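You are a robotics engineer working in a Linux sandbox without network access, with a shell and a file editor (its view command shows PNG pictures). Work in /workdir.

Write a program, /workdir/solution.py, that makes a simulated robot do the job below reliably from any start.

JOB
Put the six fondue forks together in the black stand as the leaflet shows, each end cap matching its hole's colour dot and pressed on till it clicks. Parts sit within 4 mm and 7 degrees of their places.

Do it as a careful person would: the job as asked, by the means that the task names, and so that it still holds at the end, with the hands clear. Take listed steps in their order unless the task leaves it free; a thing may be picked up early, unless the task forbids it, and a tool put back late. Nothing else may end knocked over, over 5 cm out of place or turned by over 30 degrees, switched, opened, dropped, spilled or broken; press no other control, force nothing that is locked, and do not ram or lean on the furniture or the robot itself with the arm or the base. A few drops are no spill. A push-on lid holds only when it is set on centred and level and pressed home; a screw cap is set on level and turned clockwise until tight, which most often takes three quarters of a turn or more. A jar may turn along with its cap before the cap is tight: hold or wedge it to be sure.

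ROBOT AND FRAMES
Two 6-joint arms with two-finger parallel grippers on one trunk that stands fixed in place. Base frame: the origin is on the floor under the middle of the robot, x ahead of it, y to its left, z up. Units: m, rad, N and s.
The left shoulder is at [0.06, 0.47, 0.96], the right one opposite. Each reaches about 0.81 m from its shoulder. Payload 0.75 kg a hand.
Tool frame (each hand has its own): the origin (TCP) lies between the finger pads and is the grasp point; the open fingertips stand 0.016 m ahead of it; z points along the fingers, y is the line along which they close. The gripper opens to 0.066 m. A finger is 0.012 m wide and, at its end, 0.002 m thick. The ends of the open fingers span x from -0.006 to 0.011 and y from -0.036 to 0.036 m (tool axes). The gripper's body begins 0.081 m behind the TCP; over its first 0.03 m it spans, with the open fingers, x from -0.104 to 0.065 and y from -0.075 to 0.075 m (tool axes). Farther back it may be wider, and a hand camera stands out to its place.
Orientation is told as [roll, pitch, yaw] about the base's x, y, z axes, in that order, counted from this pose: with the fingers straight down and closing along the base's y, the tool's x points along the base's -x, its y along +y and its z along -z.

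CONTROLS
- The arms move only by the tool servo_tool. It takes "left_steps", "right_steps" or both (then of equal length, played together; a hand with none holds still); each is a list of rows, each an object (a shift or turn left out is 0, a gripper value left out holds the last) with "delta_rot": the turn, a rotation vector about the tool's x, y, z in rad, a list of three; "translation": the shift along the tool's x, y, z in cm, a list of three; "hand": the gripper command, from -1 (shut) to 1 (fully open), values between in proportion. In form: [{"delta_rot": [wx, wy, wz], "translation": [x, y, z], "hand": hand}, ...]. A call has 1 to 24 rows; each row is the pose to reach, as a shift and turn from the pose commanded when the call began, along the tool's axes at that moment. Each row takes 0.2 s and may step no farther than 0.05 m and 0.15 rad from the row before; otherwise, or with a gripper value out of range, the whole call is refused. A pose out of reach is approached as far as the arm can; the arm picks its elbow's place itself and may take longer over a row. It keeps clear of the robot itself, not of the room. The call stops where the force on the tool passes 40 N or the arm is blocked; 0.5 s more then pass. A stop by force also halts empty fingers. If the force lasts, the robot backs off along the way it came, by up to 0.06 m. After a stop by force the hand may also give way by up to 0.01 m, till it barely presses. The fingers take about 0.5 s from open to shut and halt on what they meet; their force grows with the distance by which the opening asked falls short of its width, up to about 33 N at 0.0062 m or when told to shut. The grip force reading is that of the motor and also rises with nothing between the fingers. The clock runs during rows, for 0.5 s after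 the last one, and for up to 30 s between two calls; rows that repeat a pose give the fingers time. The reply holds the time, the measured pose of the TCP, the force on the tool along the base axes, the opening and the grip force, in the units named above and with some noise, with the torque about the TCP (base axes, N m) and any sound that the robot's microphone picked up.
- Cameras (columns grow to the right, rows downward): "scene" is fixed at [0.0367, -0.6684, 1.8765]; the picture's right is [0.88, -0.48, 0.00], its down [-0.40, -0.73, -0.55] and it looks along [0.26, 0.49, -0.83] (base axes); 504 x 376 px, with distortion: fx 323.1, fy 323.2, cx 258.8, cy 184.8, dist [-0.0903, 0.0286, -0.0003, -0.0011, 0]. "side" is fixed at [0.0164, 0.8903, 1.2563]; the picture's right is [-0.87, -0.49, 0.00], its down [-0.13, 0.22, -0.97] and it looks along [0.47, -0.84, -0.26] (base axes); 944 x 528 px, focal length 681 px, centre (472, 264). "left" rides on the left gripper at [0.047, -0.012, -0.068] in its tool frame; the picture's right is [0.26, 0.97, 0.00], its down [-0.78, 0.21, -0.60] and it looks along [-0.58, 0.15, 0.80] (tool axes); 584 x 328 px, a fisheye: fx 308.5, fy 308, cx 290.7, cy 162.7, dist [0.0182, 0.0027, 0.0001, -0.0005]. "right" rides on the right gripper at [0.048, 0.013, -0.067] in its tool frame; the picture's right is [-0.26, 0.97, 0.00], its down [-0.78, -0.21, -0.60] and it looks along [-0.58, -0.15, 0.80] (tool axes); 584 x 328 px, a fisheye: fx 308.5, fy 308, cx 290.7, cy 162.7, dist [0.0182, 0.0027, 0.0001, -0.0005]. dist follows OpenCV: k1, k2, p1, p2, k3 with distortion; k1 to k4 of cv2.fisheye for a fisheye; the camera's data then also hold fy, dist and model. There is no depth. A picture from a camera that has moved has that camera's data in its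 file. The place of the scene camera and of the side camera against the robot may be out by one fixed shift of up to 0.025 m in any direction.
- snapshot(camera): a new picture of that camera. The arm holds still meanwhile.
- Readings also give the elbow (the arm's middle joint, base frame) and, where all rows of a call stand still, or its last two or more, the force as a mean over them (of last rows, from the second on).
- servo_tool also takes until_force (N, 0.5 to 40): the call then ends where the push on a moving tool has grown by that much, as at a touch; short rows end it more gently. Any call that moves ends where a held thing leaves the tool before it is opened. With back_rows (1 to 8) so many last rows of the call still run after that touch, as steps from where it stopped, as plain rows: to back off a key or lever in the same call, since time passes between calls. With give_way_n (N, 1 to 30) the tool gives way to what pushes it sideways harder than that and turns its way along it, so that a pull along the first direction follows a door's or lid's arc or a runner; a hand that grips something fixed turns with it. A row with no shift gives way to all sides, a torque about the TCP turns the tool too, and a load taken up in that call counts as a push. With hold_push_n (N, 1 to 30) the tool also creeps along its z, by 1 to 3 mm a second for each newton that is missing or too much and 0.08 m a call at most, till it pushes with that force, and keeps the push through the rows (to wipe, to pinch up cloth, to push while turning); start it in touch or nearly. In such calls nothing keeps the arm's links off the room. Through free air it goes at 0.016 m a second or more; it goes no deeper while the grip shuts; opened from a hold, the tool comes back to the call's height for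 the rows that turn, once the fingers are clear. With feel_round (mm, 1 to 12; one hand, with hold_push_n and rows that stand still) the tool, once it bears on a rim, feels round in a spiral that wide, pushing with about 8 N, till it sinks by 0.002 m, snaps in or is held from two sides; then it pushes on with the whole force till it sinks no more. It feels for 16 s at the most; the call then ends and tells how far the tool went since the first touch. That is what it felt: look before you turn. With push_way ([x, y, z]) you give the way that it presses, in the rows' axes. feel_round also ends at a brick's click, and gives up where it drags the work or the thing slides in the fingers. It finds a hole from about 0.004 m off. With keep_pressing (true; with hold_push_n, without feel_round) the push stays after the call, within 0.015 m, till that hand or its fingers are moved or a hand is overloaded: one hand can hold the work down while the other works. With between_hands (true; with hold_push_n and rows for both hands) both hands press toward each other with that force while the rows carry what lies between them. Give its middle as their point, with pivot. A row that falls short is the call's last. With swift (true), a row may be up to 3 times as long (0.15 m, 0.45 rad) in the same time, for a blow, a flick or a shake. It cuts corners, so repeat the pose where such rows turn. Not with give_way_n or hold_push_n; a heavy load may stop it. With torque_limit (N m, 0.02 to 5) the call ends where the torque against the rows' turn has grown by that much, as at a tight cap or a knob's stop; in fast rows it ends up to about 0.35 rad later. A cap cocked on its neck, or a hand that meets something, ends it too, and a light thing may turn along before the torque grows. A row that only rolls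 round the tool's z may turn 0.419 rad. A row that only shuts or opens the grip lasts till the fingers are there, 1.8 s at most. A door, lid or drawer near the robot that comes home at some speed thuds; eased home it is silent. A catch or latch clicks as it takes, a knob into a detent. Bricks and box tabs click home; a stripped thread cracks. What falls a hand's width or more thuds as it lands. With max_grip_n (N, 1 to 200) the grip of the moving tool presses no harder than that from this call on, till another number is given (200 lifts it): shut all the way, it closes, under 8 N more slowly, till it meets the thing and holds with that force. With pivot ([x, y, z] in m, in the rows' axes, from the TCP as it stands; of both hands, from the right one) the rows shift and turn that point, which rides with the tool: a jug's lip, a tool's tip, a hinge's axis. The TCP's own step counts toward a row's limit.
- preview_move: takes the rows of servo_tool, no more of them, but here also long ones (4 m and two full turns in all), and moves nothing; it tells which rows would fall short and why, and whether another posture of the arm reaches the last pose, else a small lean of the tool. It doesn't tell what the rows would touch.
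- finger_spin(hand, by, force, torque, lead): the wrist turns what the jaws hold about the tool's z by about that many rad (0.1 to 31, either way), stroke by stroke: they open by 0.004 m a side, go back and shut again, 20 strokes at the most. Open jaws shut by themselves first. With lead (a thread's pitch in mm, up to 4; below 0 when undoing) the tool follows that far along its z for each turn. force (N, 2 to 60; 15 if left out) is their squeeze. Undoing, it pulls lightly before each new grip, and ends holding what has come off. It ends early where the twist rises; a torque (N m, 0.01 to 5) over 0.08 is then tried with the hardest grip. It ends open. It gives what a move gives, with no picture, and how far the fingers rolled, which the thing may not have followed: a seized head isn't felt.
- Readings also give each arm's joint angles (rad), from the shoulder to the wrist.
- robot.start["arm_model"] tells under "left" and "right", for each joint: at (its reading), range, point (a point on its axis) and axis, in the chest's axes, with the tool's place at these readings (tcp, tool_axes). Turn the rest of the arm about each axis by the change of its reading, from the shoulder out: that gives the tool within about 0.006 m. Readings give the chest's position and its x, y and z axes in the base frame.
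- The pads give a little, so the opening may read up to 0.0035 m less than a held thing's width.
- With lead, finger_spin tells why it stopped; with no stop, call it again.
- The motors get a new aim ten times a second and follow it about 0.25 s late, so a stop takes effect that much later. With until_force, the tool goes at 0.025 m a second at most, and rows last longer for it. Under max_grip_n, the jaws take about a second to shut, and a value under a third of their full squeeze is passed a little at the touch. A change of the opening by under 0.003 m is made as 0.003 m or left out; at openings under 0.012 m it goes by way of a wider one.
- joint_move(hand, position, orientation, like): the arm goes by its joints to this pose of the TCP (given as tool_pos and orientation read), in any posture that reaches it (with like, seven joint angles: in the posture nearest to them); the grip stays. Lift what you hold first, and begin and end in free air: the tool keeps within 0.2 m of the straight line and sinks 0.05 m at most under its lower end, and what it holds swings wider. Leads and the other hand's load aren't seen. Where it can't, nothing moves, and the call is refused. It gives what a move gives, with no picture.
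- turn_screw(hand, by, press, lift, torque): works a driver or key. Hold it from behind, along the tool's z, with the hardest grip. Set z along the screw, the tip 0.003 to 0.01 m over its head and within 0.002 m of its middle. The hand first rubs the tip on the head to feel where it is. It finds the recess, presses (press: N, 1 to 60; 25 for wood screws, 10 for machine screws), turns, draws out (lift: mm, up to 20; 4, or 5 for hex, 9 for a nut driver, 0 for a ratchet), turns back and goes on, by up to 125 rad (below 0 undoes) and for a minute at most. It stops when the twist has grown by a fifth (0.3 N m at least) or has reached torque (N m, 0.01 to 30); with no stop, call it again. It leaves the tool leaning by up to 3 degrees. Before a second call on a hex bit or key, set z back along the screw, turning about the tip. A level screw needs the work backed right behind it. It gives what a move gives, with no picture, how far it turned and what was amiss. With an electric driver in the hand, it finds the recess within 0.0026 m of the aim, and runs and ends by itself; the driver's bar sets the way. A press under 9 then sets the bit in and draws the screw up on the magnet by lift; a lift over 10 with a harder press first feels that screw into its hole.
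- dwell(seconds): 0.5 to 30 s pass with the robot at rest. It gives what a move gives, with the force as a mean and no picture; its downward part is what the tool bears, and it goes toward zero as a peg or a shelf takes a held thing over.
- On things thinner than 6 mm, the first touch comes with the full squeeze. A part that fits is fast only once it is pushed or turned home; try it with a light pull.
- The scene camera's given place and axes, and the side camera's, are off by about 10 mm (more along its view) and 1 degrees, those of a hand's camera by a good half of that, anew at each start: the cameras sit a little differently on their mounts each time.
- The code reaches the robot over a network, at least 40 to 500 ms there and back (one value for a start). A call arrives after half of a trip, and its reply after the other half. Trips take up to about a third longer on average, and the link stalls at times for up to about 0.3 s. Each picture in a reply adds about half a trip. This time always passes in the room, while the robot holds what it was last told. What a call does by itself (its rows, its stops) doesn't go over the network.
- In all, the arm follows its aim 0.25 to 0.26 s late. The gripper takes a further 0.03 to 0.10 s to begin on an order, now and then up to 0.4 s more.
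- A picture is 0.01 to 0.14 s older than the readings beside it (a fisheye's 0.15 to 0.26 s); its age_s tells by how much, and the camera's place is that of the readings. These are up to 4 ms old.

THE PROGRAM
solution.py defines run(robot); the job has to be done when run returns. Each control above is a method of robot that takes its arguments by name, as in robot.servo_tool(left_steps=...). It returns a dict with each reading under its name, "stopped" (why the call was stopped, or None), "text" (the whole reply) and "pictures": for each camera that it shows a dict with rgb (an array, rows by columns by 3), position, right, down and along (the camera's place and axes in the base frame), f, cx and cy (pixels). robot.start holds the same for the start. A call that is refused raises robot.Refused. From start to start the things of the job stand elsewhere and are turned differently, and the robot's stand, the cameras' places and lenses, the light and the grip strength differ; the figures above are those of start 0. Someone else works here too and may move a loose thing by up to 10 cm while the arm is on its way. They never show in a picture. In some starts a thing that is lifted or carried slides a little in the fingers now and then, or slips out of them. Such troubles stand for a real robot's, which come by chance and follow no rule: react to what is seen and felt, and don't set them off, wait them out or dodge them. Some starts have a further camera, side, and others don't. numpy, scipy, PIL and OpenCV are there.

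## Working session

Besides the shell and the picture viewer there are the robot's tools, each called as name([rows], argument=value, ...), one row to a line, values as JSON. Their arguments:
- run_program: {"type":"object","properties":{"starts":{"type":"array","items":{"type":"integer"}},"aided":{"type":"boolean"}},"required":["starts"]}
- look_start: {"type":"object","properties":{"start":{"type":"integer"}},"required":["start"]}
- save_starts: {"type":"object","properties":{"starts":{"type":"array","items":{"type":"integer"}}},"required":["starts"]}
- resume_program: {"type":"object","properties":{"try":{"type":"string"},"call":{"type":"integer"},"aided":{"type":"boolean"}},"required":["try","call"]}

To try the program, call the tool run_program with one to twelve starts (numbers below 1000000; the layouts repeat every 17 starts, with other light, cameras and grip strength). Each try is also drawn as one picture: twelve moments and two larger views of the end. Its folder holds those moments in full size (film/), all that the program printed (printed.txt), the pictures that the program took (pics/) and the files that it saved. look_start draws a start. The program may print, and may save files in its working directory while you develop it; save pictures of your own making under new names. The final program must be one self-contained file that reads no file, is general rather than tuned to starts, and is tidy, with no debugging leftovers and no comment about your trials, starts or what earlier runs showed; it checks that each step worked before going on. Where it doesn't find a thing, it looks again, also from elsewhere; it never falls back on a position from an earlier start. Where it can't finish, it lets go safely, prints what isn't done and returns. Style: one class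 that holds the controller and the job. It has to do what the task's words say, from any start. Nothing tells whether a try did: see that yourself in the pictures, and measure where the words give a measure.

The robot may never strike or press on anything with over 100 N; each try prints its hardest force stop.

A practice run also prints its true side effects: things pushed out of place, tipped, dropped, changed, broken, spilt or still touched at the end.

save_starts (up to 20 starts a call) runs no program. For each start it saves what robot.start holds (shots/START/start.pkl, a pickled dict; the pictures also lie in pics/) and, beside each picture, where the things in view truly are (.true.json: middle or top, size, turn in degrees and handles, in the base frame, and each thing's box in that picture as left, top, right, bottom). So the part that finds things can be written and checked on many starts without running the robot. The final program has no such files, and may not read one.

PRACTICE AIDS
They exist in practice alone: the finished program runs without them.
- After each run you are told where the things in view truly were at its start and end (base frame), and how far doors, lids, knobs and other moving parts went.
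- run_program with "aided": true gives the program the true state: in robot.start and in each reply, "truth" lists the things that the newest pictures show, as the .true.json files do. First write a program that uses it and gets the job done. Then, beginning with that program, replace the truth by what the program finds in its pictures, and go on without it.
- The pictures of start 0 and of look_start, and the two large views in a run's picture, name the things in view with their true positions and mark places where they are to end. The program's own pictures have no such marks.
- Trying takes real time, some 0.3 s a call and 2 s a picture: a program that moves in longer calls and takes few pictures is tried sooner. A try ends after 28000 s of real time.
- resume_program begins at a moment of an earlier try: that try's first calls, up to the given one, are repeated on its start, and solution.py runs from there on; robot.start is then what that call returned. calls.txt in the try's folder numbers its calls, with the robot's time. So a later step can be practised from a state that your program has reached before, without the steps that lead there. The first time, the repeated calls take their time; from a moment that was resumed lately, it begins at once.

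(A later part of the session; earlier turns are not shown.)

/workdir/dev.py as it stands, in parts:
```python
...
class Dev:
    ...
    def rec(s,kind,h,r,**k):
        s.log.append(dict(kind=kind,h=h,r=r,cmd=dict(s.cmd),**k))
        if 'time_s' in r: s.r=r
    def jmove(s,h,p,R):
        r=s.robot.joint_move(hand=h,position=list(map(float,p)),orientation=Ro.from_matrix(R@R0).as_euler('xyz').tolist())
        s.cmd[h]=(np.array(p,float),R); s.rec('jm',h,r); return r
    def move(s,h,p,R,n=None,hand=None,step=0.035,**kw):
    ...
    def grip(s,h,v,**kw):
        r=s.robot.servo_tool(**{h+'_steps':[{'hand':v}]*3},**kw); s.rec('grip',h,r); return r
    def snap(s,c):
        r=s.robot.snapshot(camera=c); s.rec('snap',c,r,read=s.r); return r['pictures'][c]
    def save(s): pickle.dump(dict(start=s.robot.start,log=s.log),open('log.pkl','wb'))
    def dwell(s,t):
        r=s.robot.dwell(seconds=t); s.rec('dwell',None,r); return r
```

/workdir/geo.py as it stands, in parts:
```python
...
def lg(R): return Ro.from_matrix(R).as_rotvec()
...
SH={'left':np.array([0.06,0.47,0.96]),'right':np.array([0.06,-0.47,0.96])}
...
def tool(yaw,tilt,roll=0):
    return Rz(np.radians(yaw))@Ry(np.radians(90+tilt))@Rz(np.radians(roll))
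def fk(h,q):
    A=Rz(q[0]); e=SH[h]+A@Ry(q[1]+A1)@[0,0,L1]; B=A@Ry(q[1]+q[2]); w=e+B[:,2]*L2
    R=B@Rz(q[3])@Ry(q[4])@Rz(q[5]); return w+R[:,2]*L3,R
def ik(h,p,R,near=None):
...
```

View /workdir/v/a1.0.png

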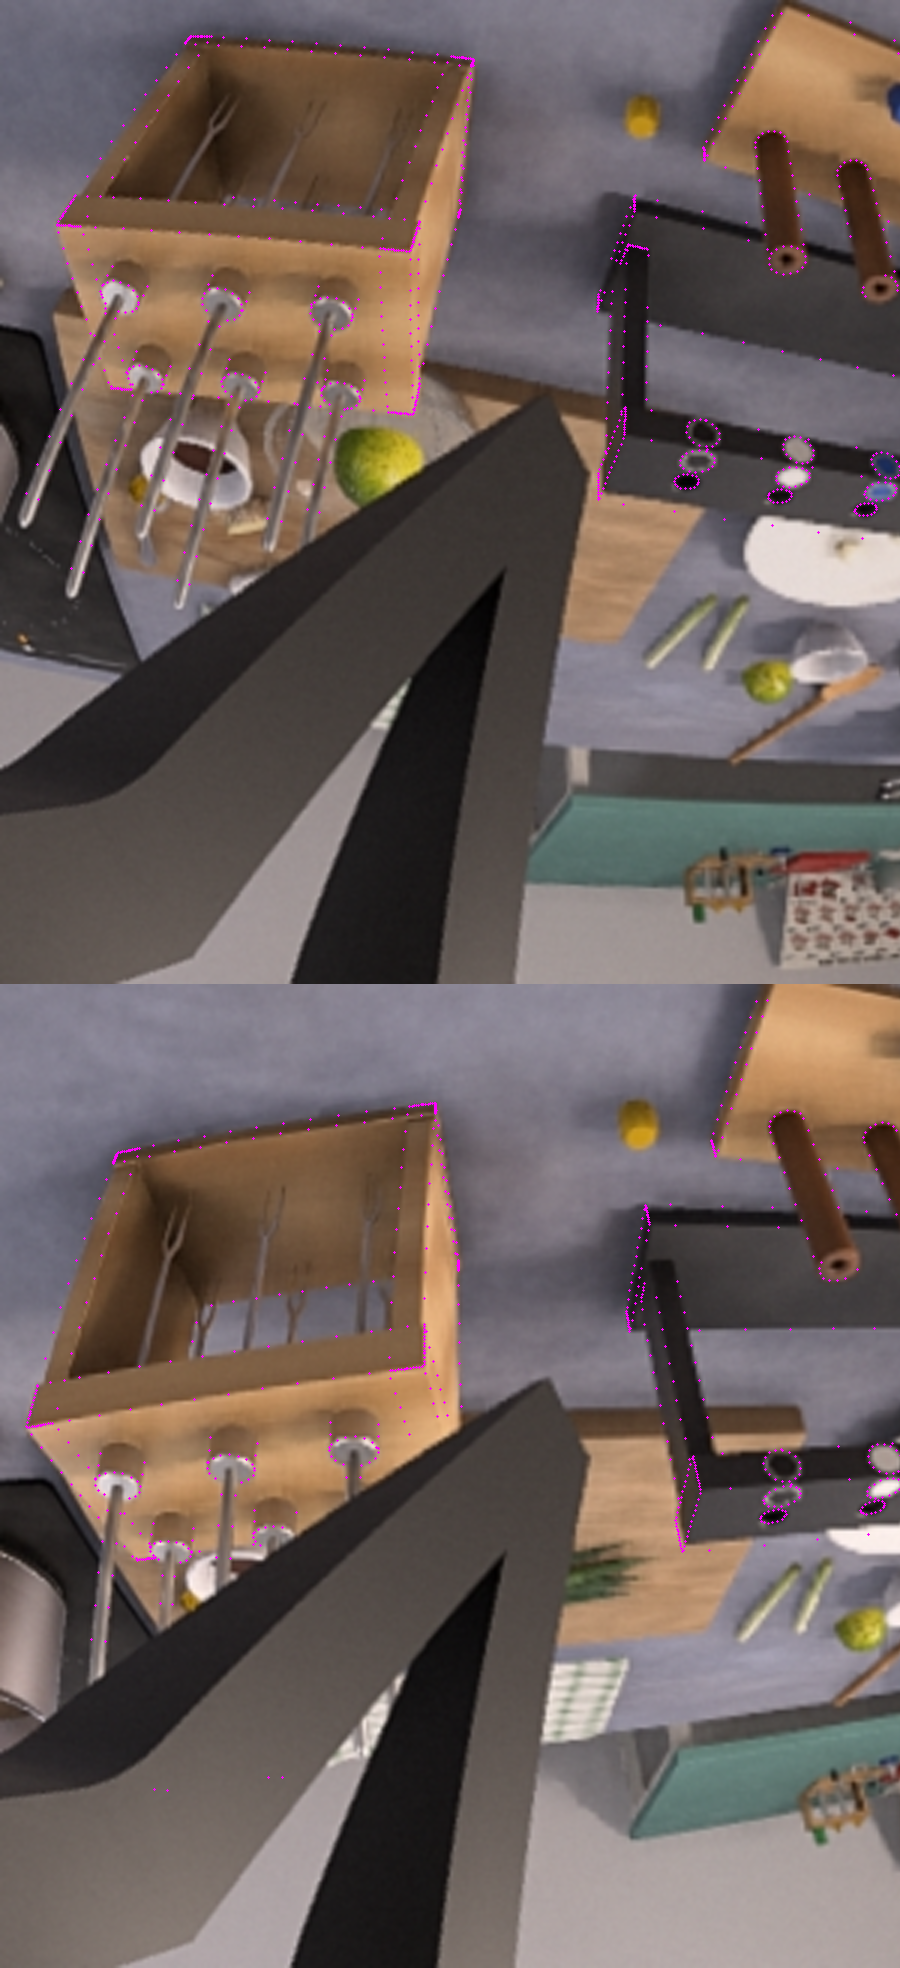

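```bash
cd /workdir; df -h . | tail -1; sed -i 's/^L1,A1,L2,L3=.*/L1,A1,L2,L3=0.30585,0.1958,0.3,0.1997/' geo.py; cat >> dev.py <<'E'
    def jpath(s,h,Q,hand=None,**kw):
        p0,Ra=s.cmd[h]; rows=[]
        for q in Q:
            p,R=fk(h,q); rows.append({'translation':(Ra.T@(p-p0)*100).tolist(),'delta_rot':lg(Ra.T@R).tolist()})
            if hand is not None: rows[-1]['hand']=hand
        r=s.robot.servo_tool(**{h+'_steps':rows},**kw); s.cmd[h]=(p,R); s.rec('jp',h,r,qc=np.array(Q[-1]))
        if r['stopped']: print('STOP',r['stopped'])
        return r
E
cat > solution.py <<'E'
import sys; sys.path.insert(0,'/workdir')
from dev import *
def run(robot):
    d=Dev(robot); rng=np.random.default_rng(1)
    park={'left':([0.2,0.35,1.25],tool(-20,60)),'right':([0.2,-0.35,1.25],tool(20,60))}
    for h in SH: d.jmove(h,*park[h])
    for h in SH:
        sg=1 if h=='right' else -1; q0=ik(h,*park[h]); n=0
        def go(q):
            nonlocal q0
            k=int(np.clip(np.abs(q-q0).max()/0.05,2,21)); t=np.r_[np.arange(1,k+1)/k,1,1,1]
            d.jpath(h,q0+np.outer(t,q-q0)); q0=q
        while n<25:
            r=rng.uniform(0.42,0.72); a=-sg*np.radians(rng.uniform(-100,-72)); z=rng.uniform(1.0,1.3)
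            p=np.r_[SH[h][:2]+r*np.array([np.cos(a),np.sin(a)]),z]
            R=tool(np.degrees(a)+rng.uniform(-30,30),rng.uniform(20,80),rng.uniform(-20,20)); q=ik(h,p,R)
            if q is None or q[2]<0.5 or q[4]>2.05 or q[4]<0.3 or abs(q[3])>1.5 or p[0]>.24 or abs(p[1]-sg*-.47)>.66 or np.abs(q-q0).max()>1.05: continue
            go(q); n+=1
        dq=np.array([1,1,1,1,1,1])*0.002
        for s in [1]*12+[-1]*12+[1]*12: go(q0+s*dq)
        go(ik(h,*park[h])*.5+q0*.5); go(ik(h,*park[h]))
    d.move('left',[0.25,0.25,1.3],tool(-20,20)); d.move('right',[0.25,-0.25,1.3],tool(0,20))
    for g in (1,0.3,-0.4):
        for h in SH: d.grip(h,g)
        d.dwell(1)
        for h in SH: d.snap(h)
    d.save()
E
sed -i "s/park={'left':(\[0.2,0.35,1.25\],tool(-20,60)),'right':(\[0.2,-0.35,1.25\],tool(20,60))}/park={'left':([0.2,0.45,1.3],tool(-20,60)),'right':([0.2,-0.45,1.3],tool(20,60))}/" solution.py
python3 - <<'E'
import re
s=open('/workdir/solution.py').read()
s=s.replace("a=-sg*np.radians(rng.uniform(-100,-72))","a=sg*np.radians(rng.uniform(70,88))").replace("park={'left':([0.2,0.45,1.3],tool(-20,60)),'right':([0.2,-0.45,1.3],tool(20,60))}","park={'left':([0.2,0.33,1.3],tool(-45,40)),'right':([0.2,-0.33,1.3],tool(45,40))}")
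open('/workdir/solution.py','w').write(s)
E
python3 -c "
from geo import *
print(ik('left',[0.2,0.33,1.3],tool(-45,40)),ik('left',[0.25,0.25,1.3],tool(-20,20)),ik('right',[0.25,-0.25,1.3],tool(0,20)))"
```

```text
/dev/vda        252G  1.9G   80G   3% /
[-7.85398163e-01 -7.73691894e-01  1.55886483e+00 -8.97542139e-16
  1.48375509e+00  8.02214638e-16] [-1.48335036 -0.58529429  1.72499761  1.06043778  1.35101266 -1.00397828] [ 1.56014499 -0.39239082  1.59369471 -1.24012761  1.6852305   1.21854024]
```

```bash
cd /workdir; ls; ls runs; cat solution.py; echo ------; cat dev.py; echo ------; cat geo.py
```

```text
G.pkl
G1.0.pkl
G1.6.pkl
__pycache__
dev.py
fit0.py
geo.py
mont.py
pics
runs
shots
solution.py
start0
t1.py
t2.py
t3.py
t4.py
t5.py
t6.py
t_list.py
v
002_start0
003_start0
003_start17
003_start9
004_start3
004_start9
import sys; sys.path.insert(0,'/workdir')
from dev import *
def run(robot):
    d=Dev(robot); rng=np.random.default_rng(1)
    park={'left':([0.2,0.33,1.3],tool(-45,40)),'right':([0.2,-0.33,1.3],tool(45,40))}
    for h in SH: d.jmove(h,*park[h])
    for h in SH:
        sg=1 if h=='right' else -1; q0=ik(h,*park[h]); n=0
        def go(q):
            nonlocal q0
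            k=int(np.clip(np.abs(q-q0).max()/0.05,2,21)); t=np.r_[np.arange(1,k+1)/k,1,1,1]
            d.jpath(h,q0+np.outer(t,q-q0)); q0=q
        while n<25:
            r=rng.uniform(0.42,0.72); a=sg*np.radians(rng.uniform(70,88)); z=rng.uniform(1.0,1.3)
            p=np.r_[SH[h][:2]+r*np.array([np.cos(a),np.sin(a)]),z]
            R=tool(np.degrees(a)+rng.uniform(-30,30),rng.uniform(20,80),rng.uniform(-20,20)); q=ik(h,p,R)
            if q is None or q[2]<0.5 or q[4]>2.05 or q[4]<0.3 or abs(q[3])>1.5 or p[0]>.24 or abs(p[1]-sg*-.47)>.66 or np.abs(q-q0).max()>1.05: continue
            go(q); n+=1
        dq=np.array([1,1,1,1,1,1])*0.002
        for s in [1]*12+[-1]*12+[1]*12: go(q0+s*dq)
        go(ik(h,*park[h])*.5+q0*.5); go(ik(h,*park[h]))
    d.move('left',[0.25,0.25,1.3],tool(-20,20)); d.move('right',[0.25,-0.25,1.3],tool(0,20))
    for g in (1,0.3,-0.4):
        for h in SH: d.grip(h,g)
        d.dwell(1)
        for h in SH: d.snap(h)
    d.save()
------
from geo import *
import time
class Dev:
    def __init__(s,robot):
        s.robot=robot; s.r=robot.start; s.log=[]; s.cmd={h:pread(h,s.r) for h in SH}
    def rec(s,kind,h,r,**k):
        s.log.append(dict(kind=kind,h=h,r=r,cmd=dict(s.cmd),**k))
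        if 'time_s' in r: s.r=r
    def jmove(s,h,p,R):
        r=s.robot.joint_move(hand=h,position=list(map(float,p)),orientation=Ro.from_matrix(R@R0).as_euler('xyz').tolist())
        s.cmd[h]=(np.array(p,float),R); s.rec('jm',h,r); return r
    def move(s,h,p,R,n=None,hand=None,step=0.035,**kw):
        p=np.array(p,float); p0,Ra=s.cmd[h]; d=Ra.T@(p-p0); w=lg(Ra.T@R)
        n=n or int(max(1,np.ceil(np.linalg.norm(d)/step),np.ceil(np.linalg.norm(w)/0.12)))
        rows=[{'translation':(d*100*(i+1)/n).tolist(),'delta_rot':(w*(i+1)/n).tolist()} for i in range(n)]
        if hand is not None:
            for x in rows: x['hand']=hand
        r=s.robot.servo_tool(**{h+'_steps':rows},**kw); s.cmd[h]=(p,R); s.rec('mv',h,r)
        if r['stopped']: print('STOP',r['stopped'])
        return r
    def grip(s,h,v,**kw):
        r=s.robot.servo_tool(**{h+'_steps':[{'hand':v}]*3},**kw); s.rec('grip',h,r); return r
    def snap(s,c):
        r=s.robot.snapshot(camera=c); s.rec('snap',c,r,read=s.r); return r['pictures'][c]
    def save(s): pickle.dump(dict(start=s.robot.start,log=s.log),open('log.pkl','wb'))
    def dwell(s,t):
        r=s.robot.dwell(seconds=t); s.rec('dwell',None,r); return r
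    def jpath(s,h,Q,hand=None,**kw):
        p0,Ra=s.cmd[h]; rows=[]
        for q in Q:
            p,R=fk(h,q); rows.append({'translation':(Ra.T@(p-p0)*100).tolist(),'delta_rot':lg(Ra.T@R).tolist()})
            if hand is not None: rows[-1]['hand']=hand
        r=s.robot.servo_tool(**{h+'_steps':rows},**kw); s.cmd[h]=(p,R); s.rec('jp',h,r,qc=np.array(Q[-1]))
        if r['stopped']: print('STOP',r['stopped'])
        return r
------
import numpy as np, cv2, pickle
from scipy.spatial.transform import Rotation as Ro
from scipy.optimize import least_squares
R0=np.diag([-1.,1,-1])
def rot(o): return Ro.from_euler('xyz',o).as_matrix()@R0
def rv(w): return Ro.from_rotvec(w).as_matrix()
def lg(R): return Ro.from_matrix(R).as_rotvec()
def campose(pic):
    R=np.array([pic['right'],pic['down'],pic['along']]).T
    u,s,vt=np.linalg.svd(R); return np.array(pic['position'],float),u@vt
def proj(pic,P,p=None,R=None):
    if p is None: p,R=campose(pic)
    X=(np.asarray(P,float)-p)@R
    fy=pic.get('fy',pic['f'])
    if pic.get('model')=='fisheye':
        r=np.hypot(X[...,0],X[...,1])+1e-12; t=np.arctan2(r,X[...,2]); k=pic['dist']
        d=t*(1+k[0]*t**2+k[1]*t**4+k[2]*t**6+k[3]*t**8)/r
        return np.stack([pic['cx']+pic['f']*d*X[...,0],pic['cy']+fy*d*X[...,1]],-1)
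    x,y=X[...,0]/X[...,2],X[...,1]/X[...,2]
    if 'dist' in pic:
        k1,k2,p1,p2,k3=pic['dist']; r2=x*x+y*y; g=1+k1*r2+k2*r2**2+k3*r2**3
        x,y=x*g+2*p1*x*y+p2*(r2+2*x*x),y*g+p1*(r2+2*y*y)+2*p2*x*y
    return np.stack([pic['cx']+pic['f']*x,pic['cy']+fy*y],-1)
def corners(t):
    s=np.array(t['size'])/2
    C=np.array([[a,b,c] for a in(-1,1) for b in(-1,1) for c in(-1,1)])*s
    return C@rv([0,0,np.radians(t['yaw'])]).T+t['centre']
def Rz(a): c,s=np.cos(a),np.sin(a); return np.array([[c,-s,0],[s,c,0],[0,0,1.]])
def Ry(a): c,s=np.cos(a),np.sin(a); return np.array([[c,0,s],[0,1.,0],[-s,0,c]])
SH={'left':np.array([0.06,0.47,0.96]),'right':np.array([0.06,-0.47,0.96])}
SG={'left':np.array([-1,1,1,-1,1,-1]),'right':np.ones(6)}
L1,A1,L2,L3=0.30585,0.1958,0.3,0.1997
LIM=np.array([[-3.054,3.054],[-1.815,1.2217],[0.035,3.106],[-3.054,3.054],[-1.8326,2.199],[-3.054,3.054]])
def tool(yaw,tilt,roll=0):
    return Rz(np.radians(yaw))@Ry(np.radians(90+tilt))@Rz(np.radians(roll))
def fk(h,q):
    A=Rz(q[0]); e=SH[h]+A@Ry(q[1]+A1)@[0,0,L1]; B=A@Ry(q[1]+q[2]); w=e+B[:,2]*L2
    R=B@Rz(q[3])@Ry(q[4])@Rz(q[5]); return w+R[:,2]*L3,R
def ik(h,p,R,near=None):
    w=np.array(p)-R[:,2]*L3-SH[h]; d=np.linalg.norm(w)
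    if d>L1+L2-1e-4: return None
    q0=np.arctan2(w[1],w[0]); b=np.arccos((d*d-L1*L1-L2*L2)/(2*L1*L2))
    a=np.arctan2(np.hypot(w[0],w[1]),w[2])-np.arctan2(L2*np.sin(b),L1+L2*np.cos(b))
    M=(Rz(q0)@Ry(a+b)).T@R
    q4=np.arccos(np.clip(M[2,2],-1,1)); q3=np.arctan2(M[1,2],M[0,2]); q5=np.arctan2(M[2,1],-M[2,0])
    wrap=lambda x:(x+np.pi)%(2*np.pi)-np.pi
    c=[np.array([q0,a-A1,b+A1,q3,q4,q5]),np.array([q0,a-A1,b+A1,wrap(q3+np.pi),-q4,wrap(q5+np.pi)])]
    if near is None: return c[0]
    return min(c,key=lambda q:np.abs(q-near).sum())
def qread(h,r):
    return np.array(r[h+'_joint angles'])[[0,1,3,4,5,6]]*SG[h]
def pread(h,r): return np.array(r[h+'_tool_pos']),rot(r[h+'_orientation'])
CAMP={'left':np.array([0.047,-0.012,-0.068]),'right':np.array([0.048,0.013,-0.067])}
CAMZ={'left':np.array([-0.58,0.15,0.80]),'right':np.array([-0.58,-0.15,0.80])}
```

```bash
cd /workdir; cat fit0.py; echo -----; cat t2.py; echo -----; cat t3.py; echo ----; cat mont.py
```

```text
from geo import *
from scipy.ndimage import map_coordinates as mc
import glob
def load(run):
    D=pickle.load(open(run+'/log.pkl','rb')); V=[]
    for e in D['log']:
        if e['kind']=='snap':
            pic=e['r']['pictures'][e['h']]; p,R=campose(pic)
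            V.append(dict(h=e['h'],pic=pic,p=p,R=R,read=e['read'],cmd=e['cmd']))
    return D,V
def fingermask(V,h):
    I=np.array([v['pic']['rgb'].astype(np.float32).max(2) for v in V if v['h']==h])
    m=(np.percentile(I,75,axis=0)<np.percentile(I,75)*0.55)
    return cv2.dilate(m.astype(np.uint8),np.ones((7,7),np.uint8))>0
def box(c,s,yaw): return ('box',np.array(c,float),np.array(s,float)/2,Rz(yaw))
def cyl(a,b,r): return ('cyl',np.array(a,float),np.array(b,float),r)
def ring(c,n,r): return ('ring',np.array(c,float),np.array(n,float),r)
def circ(c,n,r,k=16):
    a=np.cross(n,[0.3,0.5,0.81]); a/=np.linalg.norm(a); b=np.cross(n,a); t=np.arange(k)*2*np.pi/k
    return c+r*(np.outer(np.cos(t),a)+np.outer(np.sin(t),b)),np.outer(-np.sin(t),a)+np.outer(np.cos(t),b)
def contours(M,cam):
    P=[];T=[]
    for m in M:
        if m[0]=='box':
            _,c,s,R=m
            for ax in range(3):
                o=[i for i in range(3) if i!=ax]; t=np.linspace(-.92,.92,12)
                for a in(-1,1):
                    for b in(-1,1):
                        L=np.zeros((12,3)); L[:,ax]=t; L[:,o[0]]=a; L[:,o[1]]=b
                        P.append((L*s)@R.T+c); T.append(np.tile(R[:,ax],(12,1)))
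        elif m[0]=='cyl':
            _,a,b,r=m; u=(b-a)/np.linalg.norm(b-a); v=cam-a; v-=u*(v@u); d=np.linalg.norm(v); v/=d; w=np.cross(u,v)
            k=8 if np.linalg.norm(b-a)>0.03 else 3
            for sg in(-1,1):
                P.append(a+np.outer(np.linspace(.1,.9,k),b-a)+r*(v*r/d+sg*w*np.sqrt(1-(r/d)**2))); T.append(np.tile(u,(k,1)))
        else:
            p,t=circ(*m[1:]); P.append(p); T.append(t)
    return np.vstack(P),np.vstack(T)
def hidden(M,cam,P):
    D=cam-P; L=np.linalg.norm(D,axis=1); D=D/L[:,None]; O=P+D*0.0012; H=np.zeros(len(P),bool)
    for m in M:
        if m[0]=='box':
            _,c,s,R=m; o=(O-c)@R; d=D@R+1e-12; s=s-0.0001
            t1=(-s-o)/d; t2=(s-o)/d; lo=np.minimum(t1,t2).max(1); hi=np.maximum(t1,t2).min(1)
            H|=(hi>np.maximum(lo,0))&(lo<L)
        elif m[0]=='cyl':
            _,a,b,r=m; l=np.linalg.norm(b-a); u=(b-a)/l; o=O-a; oz=o@u; dz=D@u+1e-12; op=o-np.outer(oz,u); dp=D-np.outer(dz,u)
            A=(dp*dp).sum(1); B=(op*dp).sum(1); C=(op*op).sum(1)-(r*0.95)**2; q=B*B-A*C; sq=np.sqrt(np.maximum(q,0))
            lo=np.maximum((-B-sq)/A,np.minimum(-oz/dz,(l-oz)/dz)); hi=np.minimum((-B+sq)/A,np.maximum(-oz/dz,(l-oz)/dz))
            H|=(q>0)&(hi>np.maximum(lo,0))&(lo<L)
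    return H
def prep(v):
    if 'gx' not in v:
        I=np.sqrt(v['pic']['rgb'].astype(np.float32)+4)*16; I=cv2.GaussianBlur(I,(0,0),0.6)
        v['gx']=cv2.Sobel(I,cv2.CV_32F,1,0)/8; v['gy']=cv2.Sobel(I,cv2.CV_32F,0,1)/8
def samp(I,U):
    sh=U.shape[:-1]; U=U.reshape(-1,sh[-1],2).astype(np.float32)
    return cv2.remap(I,U[...,0],U[...,1],cv2.INTER_LINEAR).reshape(sh+I.shape[2:])
def vis(v,M,mask,p=None,R=None):
    p=v['p'] if p is None else p; R=v['R'] if R is None else R
    P,T=contours(M,p); u=proj(v['pic'],P,p,R); t=proj(v['pic'],P+T*1e-4,p,R)-u
    n=np.stack([-t[:,1],t[:,0]],1); n/=np.linalg.norm(n,axis=1)[:,None]+1e-12
    ok=(u[:,0]>3)&(u[:,0]<580)&(u[:,1]>3)&(u[:,1]<324)&~hidden(M,p,P)
    if mask is not None: ok[ok]&=~mask[u[ok,1].round().astype(int),u[ok,0].round().astype(int)]
    return P,u,n,ok
def search(v,u,n,w):
    prep(v); s=np.arange(-w,w+.01,.25); U=u[:,None]+n[:,None]*s[None,:,None]
    g=np.linalg.norm(samp(v['gx'],U)*n[:,0,None,None]+samp(v['gy'],U)*n[:,1,None,None],axis=2)
    pk=np.zeros_like(g); pk[:,1:-1]=g[:,1:-1]*((g[:,1:-1]>=g[:,2:])&(g[:,1:-1]>g[:,:-2]))
    i=(np.minimum(pk,25)*np.exp(-.5*(s/(w*.6))**2)).argmax(1); gi=pk[np.arange(len(u)),i]
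    W=np.exp(-.5*((s[None]-s[i][:,None])/.8)**2)*g**3
    return (W*s).sum(1)/(W.sum(1)+1e-9),gi
def coarse(v,M,mask,rng=40):
    prep(v); best=(-1,)
    for roll in np.radians([-4,-2,0,2,4]):
      for dz in(-.012,0,.012):
        R=v['R']@Rz(roll); p=v['p']+R[:,2]*dz
        P,u,n,ok=vis(v,M,None,p,R); u=u[ok].round().astype(int); n=n[ok]
        if 'G' not in v:
            v['G']=[np.pad(cv2.GaussianBlur(np.minimum(np.linalg.norm(v['gx']*np.cos(a)+v['gy']*np.sin(a),axis=2),20)-np.minimum(np.linalg.norm(-v['gx']*np.sin(a)+v['gy']*np.cos(a),axis=2),20)*.7,(0,0),1.3)*~mask,rng) for a in np.arange(8)*np.pi/8]
        k=(np.arctan2(n[:,1],n[:,0])/(np.pi/8)).round().astype(int)%8; S=np.zeros((2*rng+1,2*rng+1))
        for (x,y),kk in zip(u,k): S+=v['G'][kk][y:y+2*rng+1,x:x+2*rng+1]
        j,i=np.unravel_index(S.argmax(),S.shape)
        if S.max()>best[0]: best=(S.max(),p,R@rv([(j-rng)/308,-(i-rng)/308,0]))
    v['p'],v['R']=best[1:]; v.pop('G')
def refine(v,M,mask,ws=(6,4,3,2,2)):
    for w in ws:
        P,u,n,ok=vis(v,M,mask); P,u,n=P[ok],u[ok],n[ok]
        if len(P)<20: return 0,9
        s,g=search(v,u,n,w); k=g>4; tg=(u+n*s[:,None])[k]; P=P[k]; n=n[k]
        f=lambda x:np.r_[((proj(v['pic'],P,v['p']+x[:3],rv(x[3:])@v['R'])-tg)*n).sum(1),x[:3]/0.01]
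        r=least_squares(f,np.zeros(6),loss='cauchy',f_scale=w/5,x_scale=[.001]*3+[.003]*3); v['p']=v['p']+r.x[:3]; v['R']=rv(r.x[3:])@v['R']
    return (np.abs(r.fun)<.7).sum(),(np.abs(r.fun)<.7).sum()/ok.sum()
def draw(v,M,mask=None,sc=3):
    im=cv2.resize(v['pic']['rgb'],None,fx=sc,fy=sc,interpolation=cv2.INTER_CUBIC); P,u,n,ok=vis(v,M,mask)
    for a in u[ok]: cv2.circle(im,tuple(((a+.5)*sc-.5).round().astype(int).tolist()),1,(255,0,255),-1)
    return im
def save(f,im): cv2.imwrite(f,im[...,::-1])
G=dict(bw=.28,bd=.07,bh=.008,tw=.272,td=.044,th=.016,px=.13,pw=.012,pd=.03,pitch=.042,dt=.013,dr=.006,fr=.0065,fz=.008,hr=.005,
       H=.082,R=.0075,cs=.0037, boardw=.26,boardd=.09,boardo=.023,boardx=0., rw=.14,rd=.075,rh=.14,rt=.016,rb=.008,rs=.01,ch=.01,cr=.0075,tr=.002,tz=1.133)
def model(T,G,parts='shbr'):
    M=[]; g=lambda n:[t for t in T if t['name']==n]
    if 's' in parts:
        t=g('fork stand')[0]; y=np.radians(t['yaw'])+G.get('sa',0)*5; A=Rz(y); c=np.array([*t['centre'][:2],0.9])+[G.get('sx',0),G.get('sy',0),0]; W=lambda *a:c+A@a
        M+=[box(W(0,0,G['bh']/2),[G['bw'],G['bd'],G['bh']],y),box(W(0,0,.14-G['th']/2),[G['tw'],G['td'],G['th']],y)]
        M+=[box(W(s*G['px'],0,(G['bh']+.14-G['th'])/2),[G['pw'],G['pd'],.14-G['th']-G['bh']],y) for s in(-1,1)]
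        for i in range(6):
            x=(i-2.5)*G['pitch']; M+=[ring(W(x,-G['dt'],.1402),[0,0,1.],G['dr']),ring(W(x,-G['td']/2-.0002,.14-G['fz']),A[:,1],G['fr']),ring(W(x,0,.14),[0,0,1.],G['hr'])]
    Hs=np.array([t['centre'] for t in g('fork handle')]); m=Hs.mean(0); d=np.polyfit(np.arange(6)-2.5,Hs,1)[0]; d/=np.linalg.norm(d); Hs=m+np.outer(np.arange(6)-2.5,d)*.042
    if 'h' in parts:
        for p in Hs:
            a=[*p[:2],.912]; b=[*p[:2],.912+G['H']]; M+=[cyl(a,b,G['R']),ring(b,[0,0,1.],G['R']),ring(a,[0,0,1.],G['R'])]
    if 'b' in parts:
        y=np.arctan2(d[1],d[0]); M+=[box(np.r_[m[:2],.906]+Rz(y)@[G['boardx'],-G['boardo'],0],[G['boardw'],G['boardd'],.012],y)]
    if 'r' in parts:
        S=np.array([t['centre'] for t in g('fork stem')]); c=np.r_[S.mean(0)[:2],.9]+[G.get('rx',0),G.get('ry',0),0]; d=(S[4]+S[5]-S[0]-S[1]); y=np.arctan2(d[1],d[0])+G.get('ra',0)*5; A=Rz(y); W=lambda *a:c+A@a
        M+=[box(W(0,0,G['rb']/2),[G['rw'],G['rd'],G['rb']],y),box(W(0,0,G['rh']-G['rt']/2),[G['rw'],G['rd'],G['rt']],y)]
        M+=[box(W(s*(G['rw']-G['rs'])/2,0,G['rh']/2),[G['rs'],G['rd'],G['rh']],y) for s in(-1,1)]
        for a in(-.04,0,.04):
            for b in(-.021,.021):
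                z=G['rh']+G['ch']; M+=[cyl(W(a,b,G['rh']),W(a,b,z),G['cr']),ring(W(a,b,z),[0,0,1.],G['cr']),cyl(W(a,b,z),W(a,b,G['tz']-.9),G['tr'])]
    return M

def joint(V,T,G,mk,keys,w,parts='shbr'):
    from scipy.sparse import lil_matrix
    nk=len(keys); M=model(T,G,parts); Ms=[model(T,{**G,k:G.get(k,0)+1e-5},parts) for k in keys]
    H=np.eye(nk)/0.01**2; b=np.zeros(nk); st=[]
    for v in V:
        P,u,n,ok=vis(v,M,mk[v['h']]); s,g=search(v,u[ok],n[ok],w); n=n[ok]; u=u[ok]
        Jg=np.array([((proj(v['pic'],contours(m,v['p'])[0][ok],v['p'],v['R'])-u)*n).sum(1)/1e-5 for m in Ms]).T
        Jc=np.array([((proj(v['pic'],P[ok],v['p']+x[:3],rv(x[3:])@v['R'])-u)*n).sum(1)/1e-5 for x in np.eye(6)*1e-5]).T
        W=(g>4)/(1+(s/(w/4))**2); A=Jc.T@(Jc*W[:,None])+np.eye(6); B=Jc.T@(Jg*W[:,None]); c=Jc.T@(W*s); Ai=np.linalg.inv(A)
        H+=Jg.T@(Jg*W[:,None])-B.T@Ai@B; b+=Jg.T@(W*s)-B.T@Ai@c; st.append((Ai,B,c))
    x=np.linalg.solve(H,b)
    for k,d in zip(keys,x): G[k]=G.get(k,0)+d
    for v,(Ai,B,c) in zip(V,st):
        d=Ai@(c-B@x); v['p']=v['p']+d[:3]; v['R']=rv(d[3:])@v['R']
-----
import os; os.environ['OMP_NUM_THREADS']='1'; os.environ['OPENBLAS_NUM_THREADS']='1'
from fit0 import *
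import sys
G=pickle.load(open('G.pkl','rb'))
for run in sys.argv[1:]:
    D,V=load(run); T=D['start']['truth']; mk={h:fingermask(V,h) for h in SH}
    M=model(T,G,'shb')
    for v in V:
        coarse(v,M,mk[v['h']]); v['q']=refine(v,M,mk[v['h']])
    for w in (3,2,2): joint(V,T,G,mk,['sx','sy','sa','boardo','boardx'],w,'shb')
    M=model(T,G,'shb')
    for v in V: v['q']=refine(v,M,mk[v['h']],(2,)); v.pop('gx'); v.pop('gy')
    print([round(v['q'][1],2).item() for v in V])
    pickle.dump((T,V),open(run+'/V.pkl','wb'))
-----
from geo import *
np.set_printoptions(precision=2,suppress=True,linewidth=190)
for run in ('9','3'):
    T,V=pickle.load(open(f'runs/004_start{run}/V.pkl','rb'))
    for h in SH:
        A=[v for v in V if v['h']==h]
        # nominal mount
        ms=[]
        for v in A:
            p,R=pread(h,v['read']); cp,cR=campose(v['pic']); ms.append(np.r_[R.T@(cp-p),lg(R.T@cR)])
        ms=np.array(ms); m=np.median(ms,0); print(run,h,'mount',m[:3]*1000,'spread',ms.std(0)*1000)
        prev=None
        for v in A:
            cp,cR=campose(v['pic']); R=cR@rv(m[3:]).T; p=cp-R@m[:3]; v['qq']=ik(h,p,R,qread(h,v['read'])); v['qc']=ik(h,*v['cmd'][h],v['qq'])
            v['dq']=v['qq']-prev if prev is not None else np.zeros(6); prev=v['qq']
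        W=[v for v in A if v['q'][1]>0.55]
        # error in joint space
        def err(v,x):
            R=v['R']@(rv(x[3:6])@rv(m[3:])).T; p=v['p']-R@(m[:3]+x[:3]); q=ik(h,p,R,v['qq'])
            return p,R,q
        def res(x,mode):
            out=[]
            for v in W:
                q=v['qq']+x[6:12]
                if mode==1: q=q+x[12:18]*np.tanh(v['dq']/0.02)
                if mode==2: q=q+x[12:18]*v['dq']
                if mode==3: q=q+x[12:18]*np.sin(v['qq']*2)+x[18:24]*np.cos(v['qq']*2)
                p1,R1=fk(h,q); out.append(np.r_[(v['p']-p1-R1@(m[:3]+x[:3]))*1000,np.degrees(lg(v['R']@(R1@rv(x[3:6])@rv(m[3:])).T))*3])
            return np.r_[np.ravel(out),x*np.r_[[100]*3,[50]*3,[10]*18]]
        for mode in range(4):
            r=least_squares(res,np.zeros(24),args=(mode,),loss='soft_l1'); e=r.fun[:-24].reshape(-1,6)/[1,1,1,3,3,3]
            print('  ',mode,'res',np.median(np.abs(e),0)*1.48,'dq',np.degrees(r.x[6:12]),'extra',np.degrees(r.x[12:18]))
        Q=np.array([v['qc']-v['qq'] for v in A]); S=np.array([np.sign(v['dq']) for v in A])
        print('   cmd-read (mrad): bias',1000*np.array([(np.median(Q[S[:,j]>0,j])+np.median(Q[S[:,j]<0,j]))/2 for j in range(6)]),'friction',1000*np.array([(np.median(Q[S[:,j]>0,j])-np.median(Q[S[:,j]<0,j]))/2 for j in range(6)]),'std',1000*Q.std(0))
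----
import sys
from PIL import Image,ImageDraw
def mont(files,out,cols=2,scale=1.5,crop=None):
    ims=[Image.open(f).convert('RGB') for f in files]
    if crop: ims=[i.crop(crop) for i in ims]
    w,h=int(ims[0].size[0]*scale),int(ims[0].size[1]*scale)
    W=Image.new('RGB',(w*cols,h*((len(ims)+cols-1)//cols)))
    for i,(f,im) in enumerate(zip(files,ims)):
        im=im.resize((w,h),Image.LANCZOS); ImageDraw.Draw(im).text((4,4),'/'.join(f.split('/')[-3::2]),fill=(255,0,255))
        W.paste(im,(w*(i%cols),h*(i//cols)))
    W.save(out)
if __name__=='__main__':
    mont(sys.argv[4:],sys.argv[1],int(sys.argv[2]),float(sys.argv[3]))
```

run_program(starts=[1,5,12], aided=true)

```text
start 1: the program ran to its end; ended at 338 s after 145 calls; force stops 0; side effects: none; picture: runs/005_start1/film.png
truly, at the start (base frame, m): fork stand middle [0.485, 0.093, 0.97], turned -97.0 degrees; fork stem middle [0.449, -0.153, 1.023], turned -114.0 degrees; fork handle middle [0.366, 0.203, 0.953], turned -91.0 degrees; fork stem middle [0.487, -0.169, 1.023], turned -114.0 degrees; fork handle middle [0.365, 0.161, 0.953], turned -91.0 degrees; fork stem middle [0.433, -0.189, 1.023], turned -114.0 degrees; fork handle middle [0.364, 0.119, 0.953], turned -91.0 degrees; fork stem middle [0.471, -0.206, 1.023], turned -114.0 degrees; fork handle middle [0.363, 0.077, 0.953], turned -91.0 degrees; fork stem middle [0.417, -0.226, 1.023], turned -114.0 degrees; fork handle middle [0.362, 0.035, 0.953], turned -91.0 degrees; fork stem middle [0.455, -0.243, 1.023], turned -114.0 degrees; fork handle middle [0.361, -0.007, 0.953], turned -91.0 degrees; end cap middle [0.317, 0.078, 0.92], turned -91.0 degrees; end cap middle [0.315, -0.006, 0.92], turned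 -91.0 degrees; end cap middle [0.319, 0.254, 0.908], turned 29.0 degrees
truly, at the end (base frame, m): fork stand middle [0.485, 0.093, 0.97], turned -97.0 degrees; fork stem middle [0.449, -0.153, 1.023], turned -114.0 degrees; fork handle middle [0.366, 0.203, 0.953], turned -91.0 degrees; fork stem middle [0.487, -0.169, 1.023], turned -114.0 degrees; fork handle middle [0.365, 0.161, 0.953], turned -91.0 degrees; fork stem middle [0.433, -0.189, 1.023], turned -114.0 degrees; fork handle middle [0.364, 0.119, 0.953], turned -91.0 degrees; fork stem middle [0.471, -0.206, 1.023], turned -114.0 degrees; fork handle middle [0.363, 0.077, 0.953], turned -91.0 degrees; fork stem middle [0.417, -0.226, 1.023], turned -114.0 degrees; fork handle middle [0.362, 0.035, 0.953], turned -91.0 degrees; fork stem middle [0.455, -0.243, 1.023], turned -114.0 degrees; fork handle middle [0.361, -0.007, 0.953], turned -91.0 degrees; end cap middle [0.317, 0.078, 0.92], turned -91.0 degrees; end cap middle [0.315, -0.006, 0.92], turned -91.0 degrees; end cap middle [0.319, 0.254, 0.908], turned 29.0 degrees

start 5: the program ran to its end; ended at 375 s after 145 calls; force stops 0; side effects: none; picture: runs/005_start5/film.png
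truly, at the start (base frame, m): fork stand middle [0.514, 0.019, 0.97], turned -94.0 degrees; fork stem middle [0.363, -0.183, 1.023], turned -89.0 degrees; fork handle middle [0.384, 0.108, 0.953], turned -90.0 degrees; fork stem middle [0.405, -0.183, 1.023], turned -89.0 degrees; fork handle middle [0.385, 0.066, 0.953], turned -90.0 degrees; fork stem middle [0.363, -0.223, 1.023], turned -89.0 degrees; fork handle middle [0.385, 0.024, 0.953], turned -90.0 degrees; fork stem middle [0.405, -0.223, 1.023], turned -89.0 degrees; fork handle middle [0.385, -0.018, 0.953], turned -90.0 degrees; fork stem middle [0.363, -0.263, 1.023], turned -89.0 degrees; fork handle middle [0.385, -0.06, 0.953], turned -90.0 degrees; fork stem middle [0.405, -0.263, 1.023], turned -89.0 degrees; fork handle middle [0.386, -0.102, 0.953], turned -90.0 degrees; end cap middle [0.436, 0.0, 0.908], turned -106.0 degrees; end cap middle [0.292, -0.114, 0.908], turned -122.0 degrees; end cap middle [0.342, 0.207, 0.908], turned 106.0 degrees
truly, at the end (base frame, m): fork stand middle [0.514, 0.019, 0.97], turned -94.0 degrees; fork stem middle [0.363, -0.183, 1.023], turned -89.0 degrees; fork handle middle [0.384, 0.108, 0.953], turned -90.0 degrees; fork stem middle [0.405, -0.183, 1.023], turned -89.0 degrees; fork handle middle [0.385, 0.066, 0.953], turned -90.0 degrees; fork stem middle [0.363, -0.223, 1.023], turned -89.0 degrees; fork handle middle [0.385, 0.024, 0.953], turned -90.0 degrees; fork stem middle [0.405, -0.223, 1.023], turned -89.0 degrees; fork handle middle [0.385, -0.018, 0.953], turned -90.0 degrees; fork stem middle [0.363, -0.263, 1.023], turned -89.0 degrees; fork handle middle [0.385, -0.06, 0.953], turned -90.0 degrees; fork stem middle [0.405,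 -0.263, 1.023], turned -89.0 degrees; fork handle middle [0.386, -0.102, 0.953], turned -90.0 degrees; end cap middle [0.436, 0.0, 0.908], turned -106.0 degrees; end cap middle [0.292, -0.114, 0.908], turned -122.0 degrees; end cap middle [0.342, 0.207, 0.908], turned 106.0 degrees

start 12: the program ran to its end; ended at 354 s after 145 calls; force stops 0; side effects: none; picture: runs/005_start12/film.png
truly, at the start (base frame, m): fork stand middle [0.505, 0.116, 0.97], turned -85.0 degrees; fork stem middle [0.355, -0.157, 1.023], turned -70.0 degrees; fork handle middle [0.416, 0.193, 0.953], turned -91.0 degrees; fork stem middle [0.394, -0.143, 1.023], turned -70.0 degrees; fork handle middle [0.415, 0.151, 0.953], turned -91.0 degrees; fork stem middle [0.369, -0.195, 1.023], turned -70.0 degrees; fork handle middle [0.414, 0.109, 0.953], turned -91.0 degrees; fork stem middle [0.408, -0.18, 1.023], turned -70.0 degrees; fork handle middle [0.412, 0.067, 0.953], turned -91.0 degrees; fork stem middle [0.382, -0.232, 1.023], turned -70.0 degrees; fork handle middle [0.411, 0.025, 0.953], turned -91.0 degrees; fork stem middle [0.422, -0.218, 1.023], turned -70.0 degrees; fork handle middle [0.41, -0.017, 0.953], turned -91.0 degrees; end cap middle [0.367, 0.068, 0.92], turned -91.0 degrees; end cap middle [0.364, -0.015, 0.92], turned -91.0 degrees; end cap middle [0.309, 0.193, 0.908], turned -175.0 degrees
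truly, at the end (base frame, m): fork stand middle [0.505, 0.116, 0.97], turned -85.0 degrees; fork stem middle [0.355, -0.157, 1.023], turned -70.0 degrees; fork handle middle [0.416, 0.193, 0.953], turned -91.0 degrees; fork stem middle [0.394, -0.143, 1.023], turned -70.0 degrees; fork handle middle [0.415, 0.151, 0.953], turned -91.0 degrees; fork stem middle [0.369, -0.195, 1.023], turned -70.0 degrees; fork handle middle [0.414, 0.109, 0.953], turned -91.0 degrees; fork stem middle [0.408, -0.18, 1.023], turned -70.0 degrees; fork handle middle [0.412, 0.067, 0.953], turned -91.0 degrees; fork stem middle [0.382, -0.232, 1.023], turned -70.0 degrees; fork handle middle [0.411, 0.025, 0.953], turned -91.0 degrees; fork stem middle [0.422, -0.218, 1.023], turned -70.0 degrees; fork handle middle [0.41, -0.017, 0.953], turned -91.0 degrees; end cap middle [0.367, 0.068, 0.92], turned -91.0 degrees; end cap middle [0.364, -0.015, 0.92], turned -91.0 degrees; end cap middle [0.309, 0.193, 0.908], turned -175.0 degrees
```

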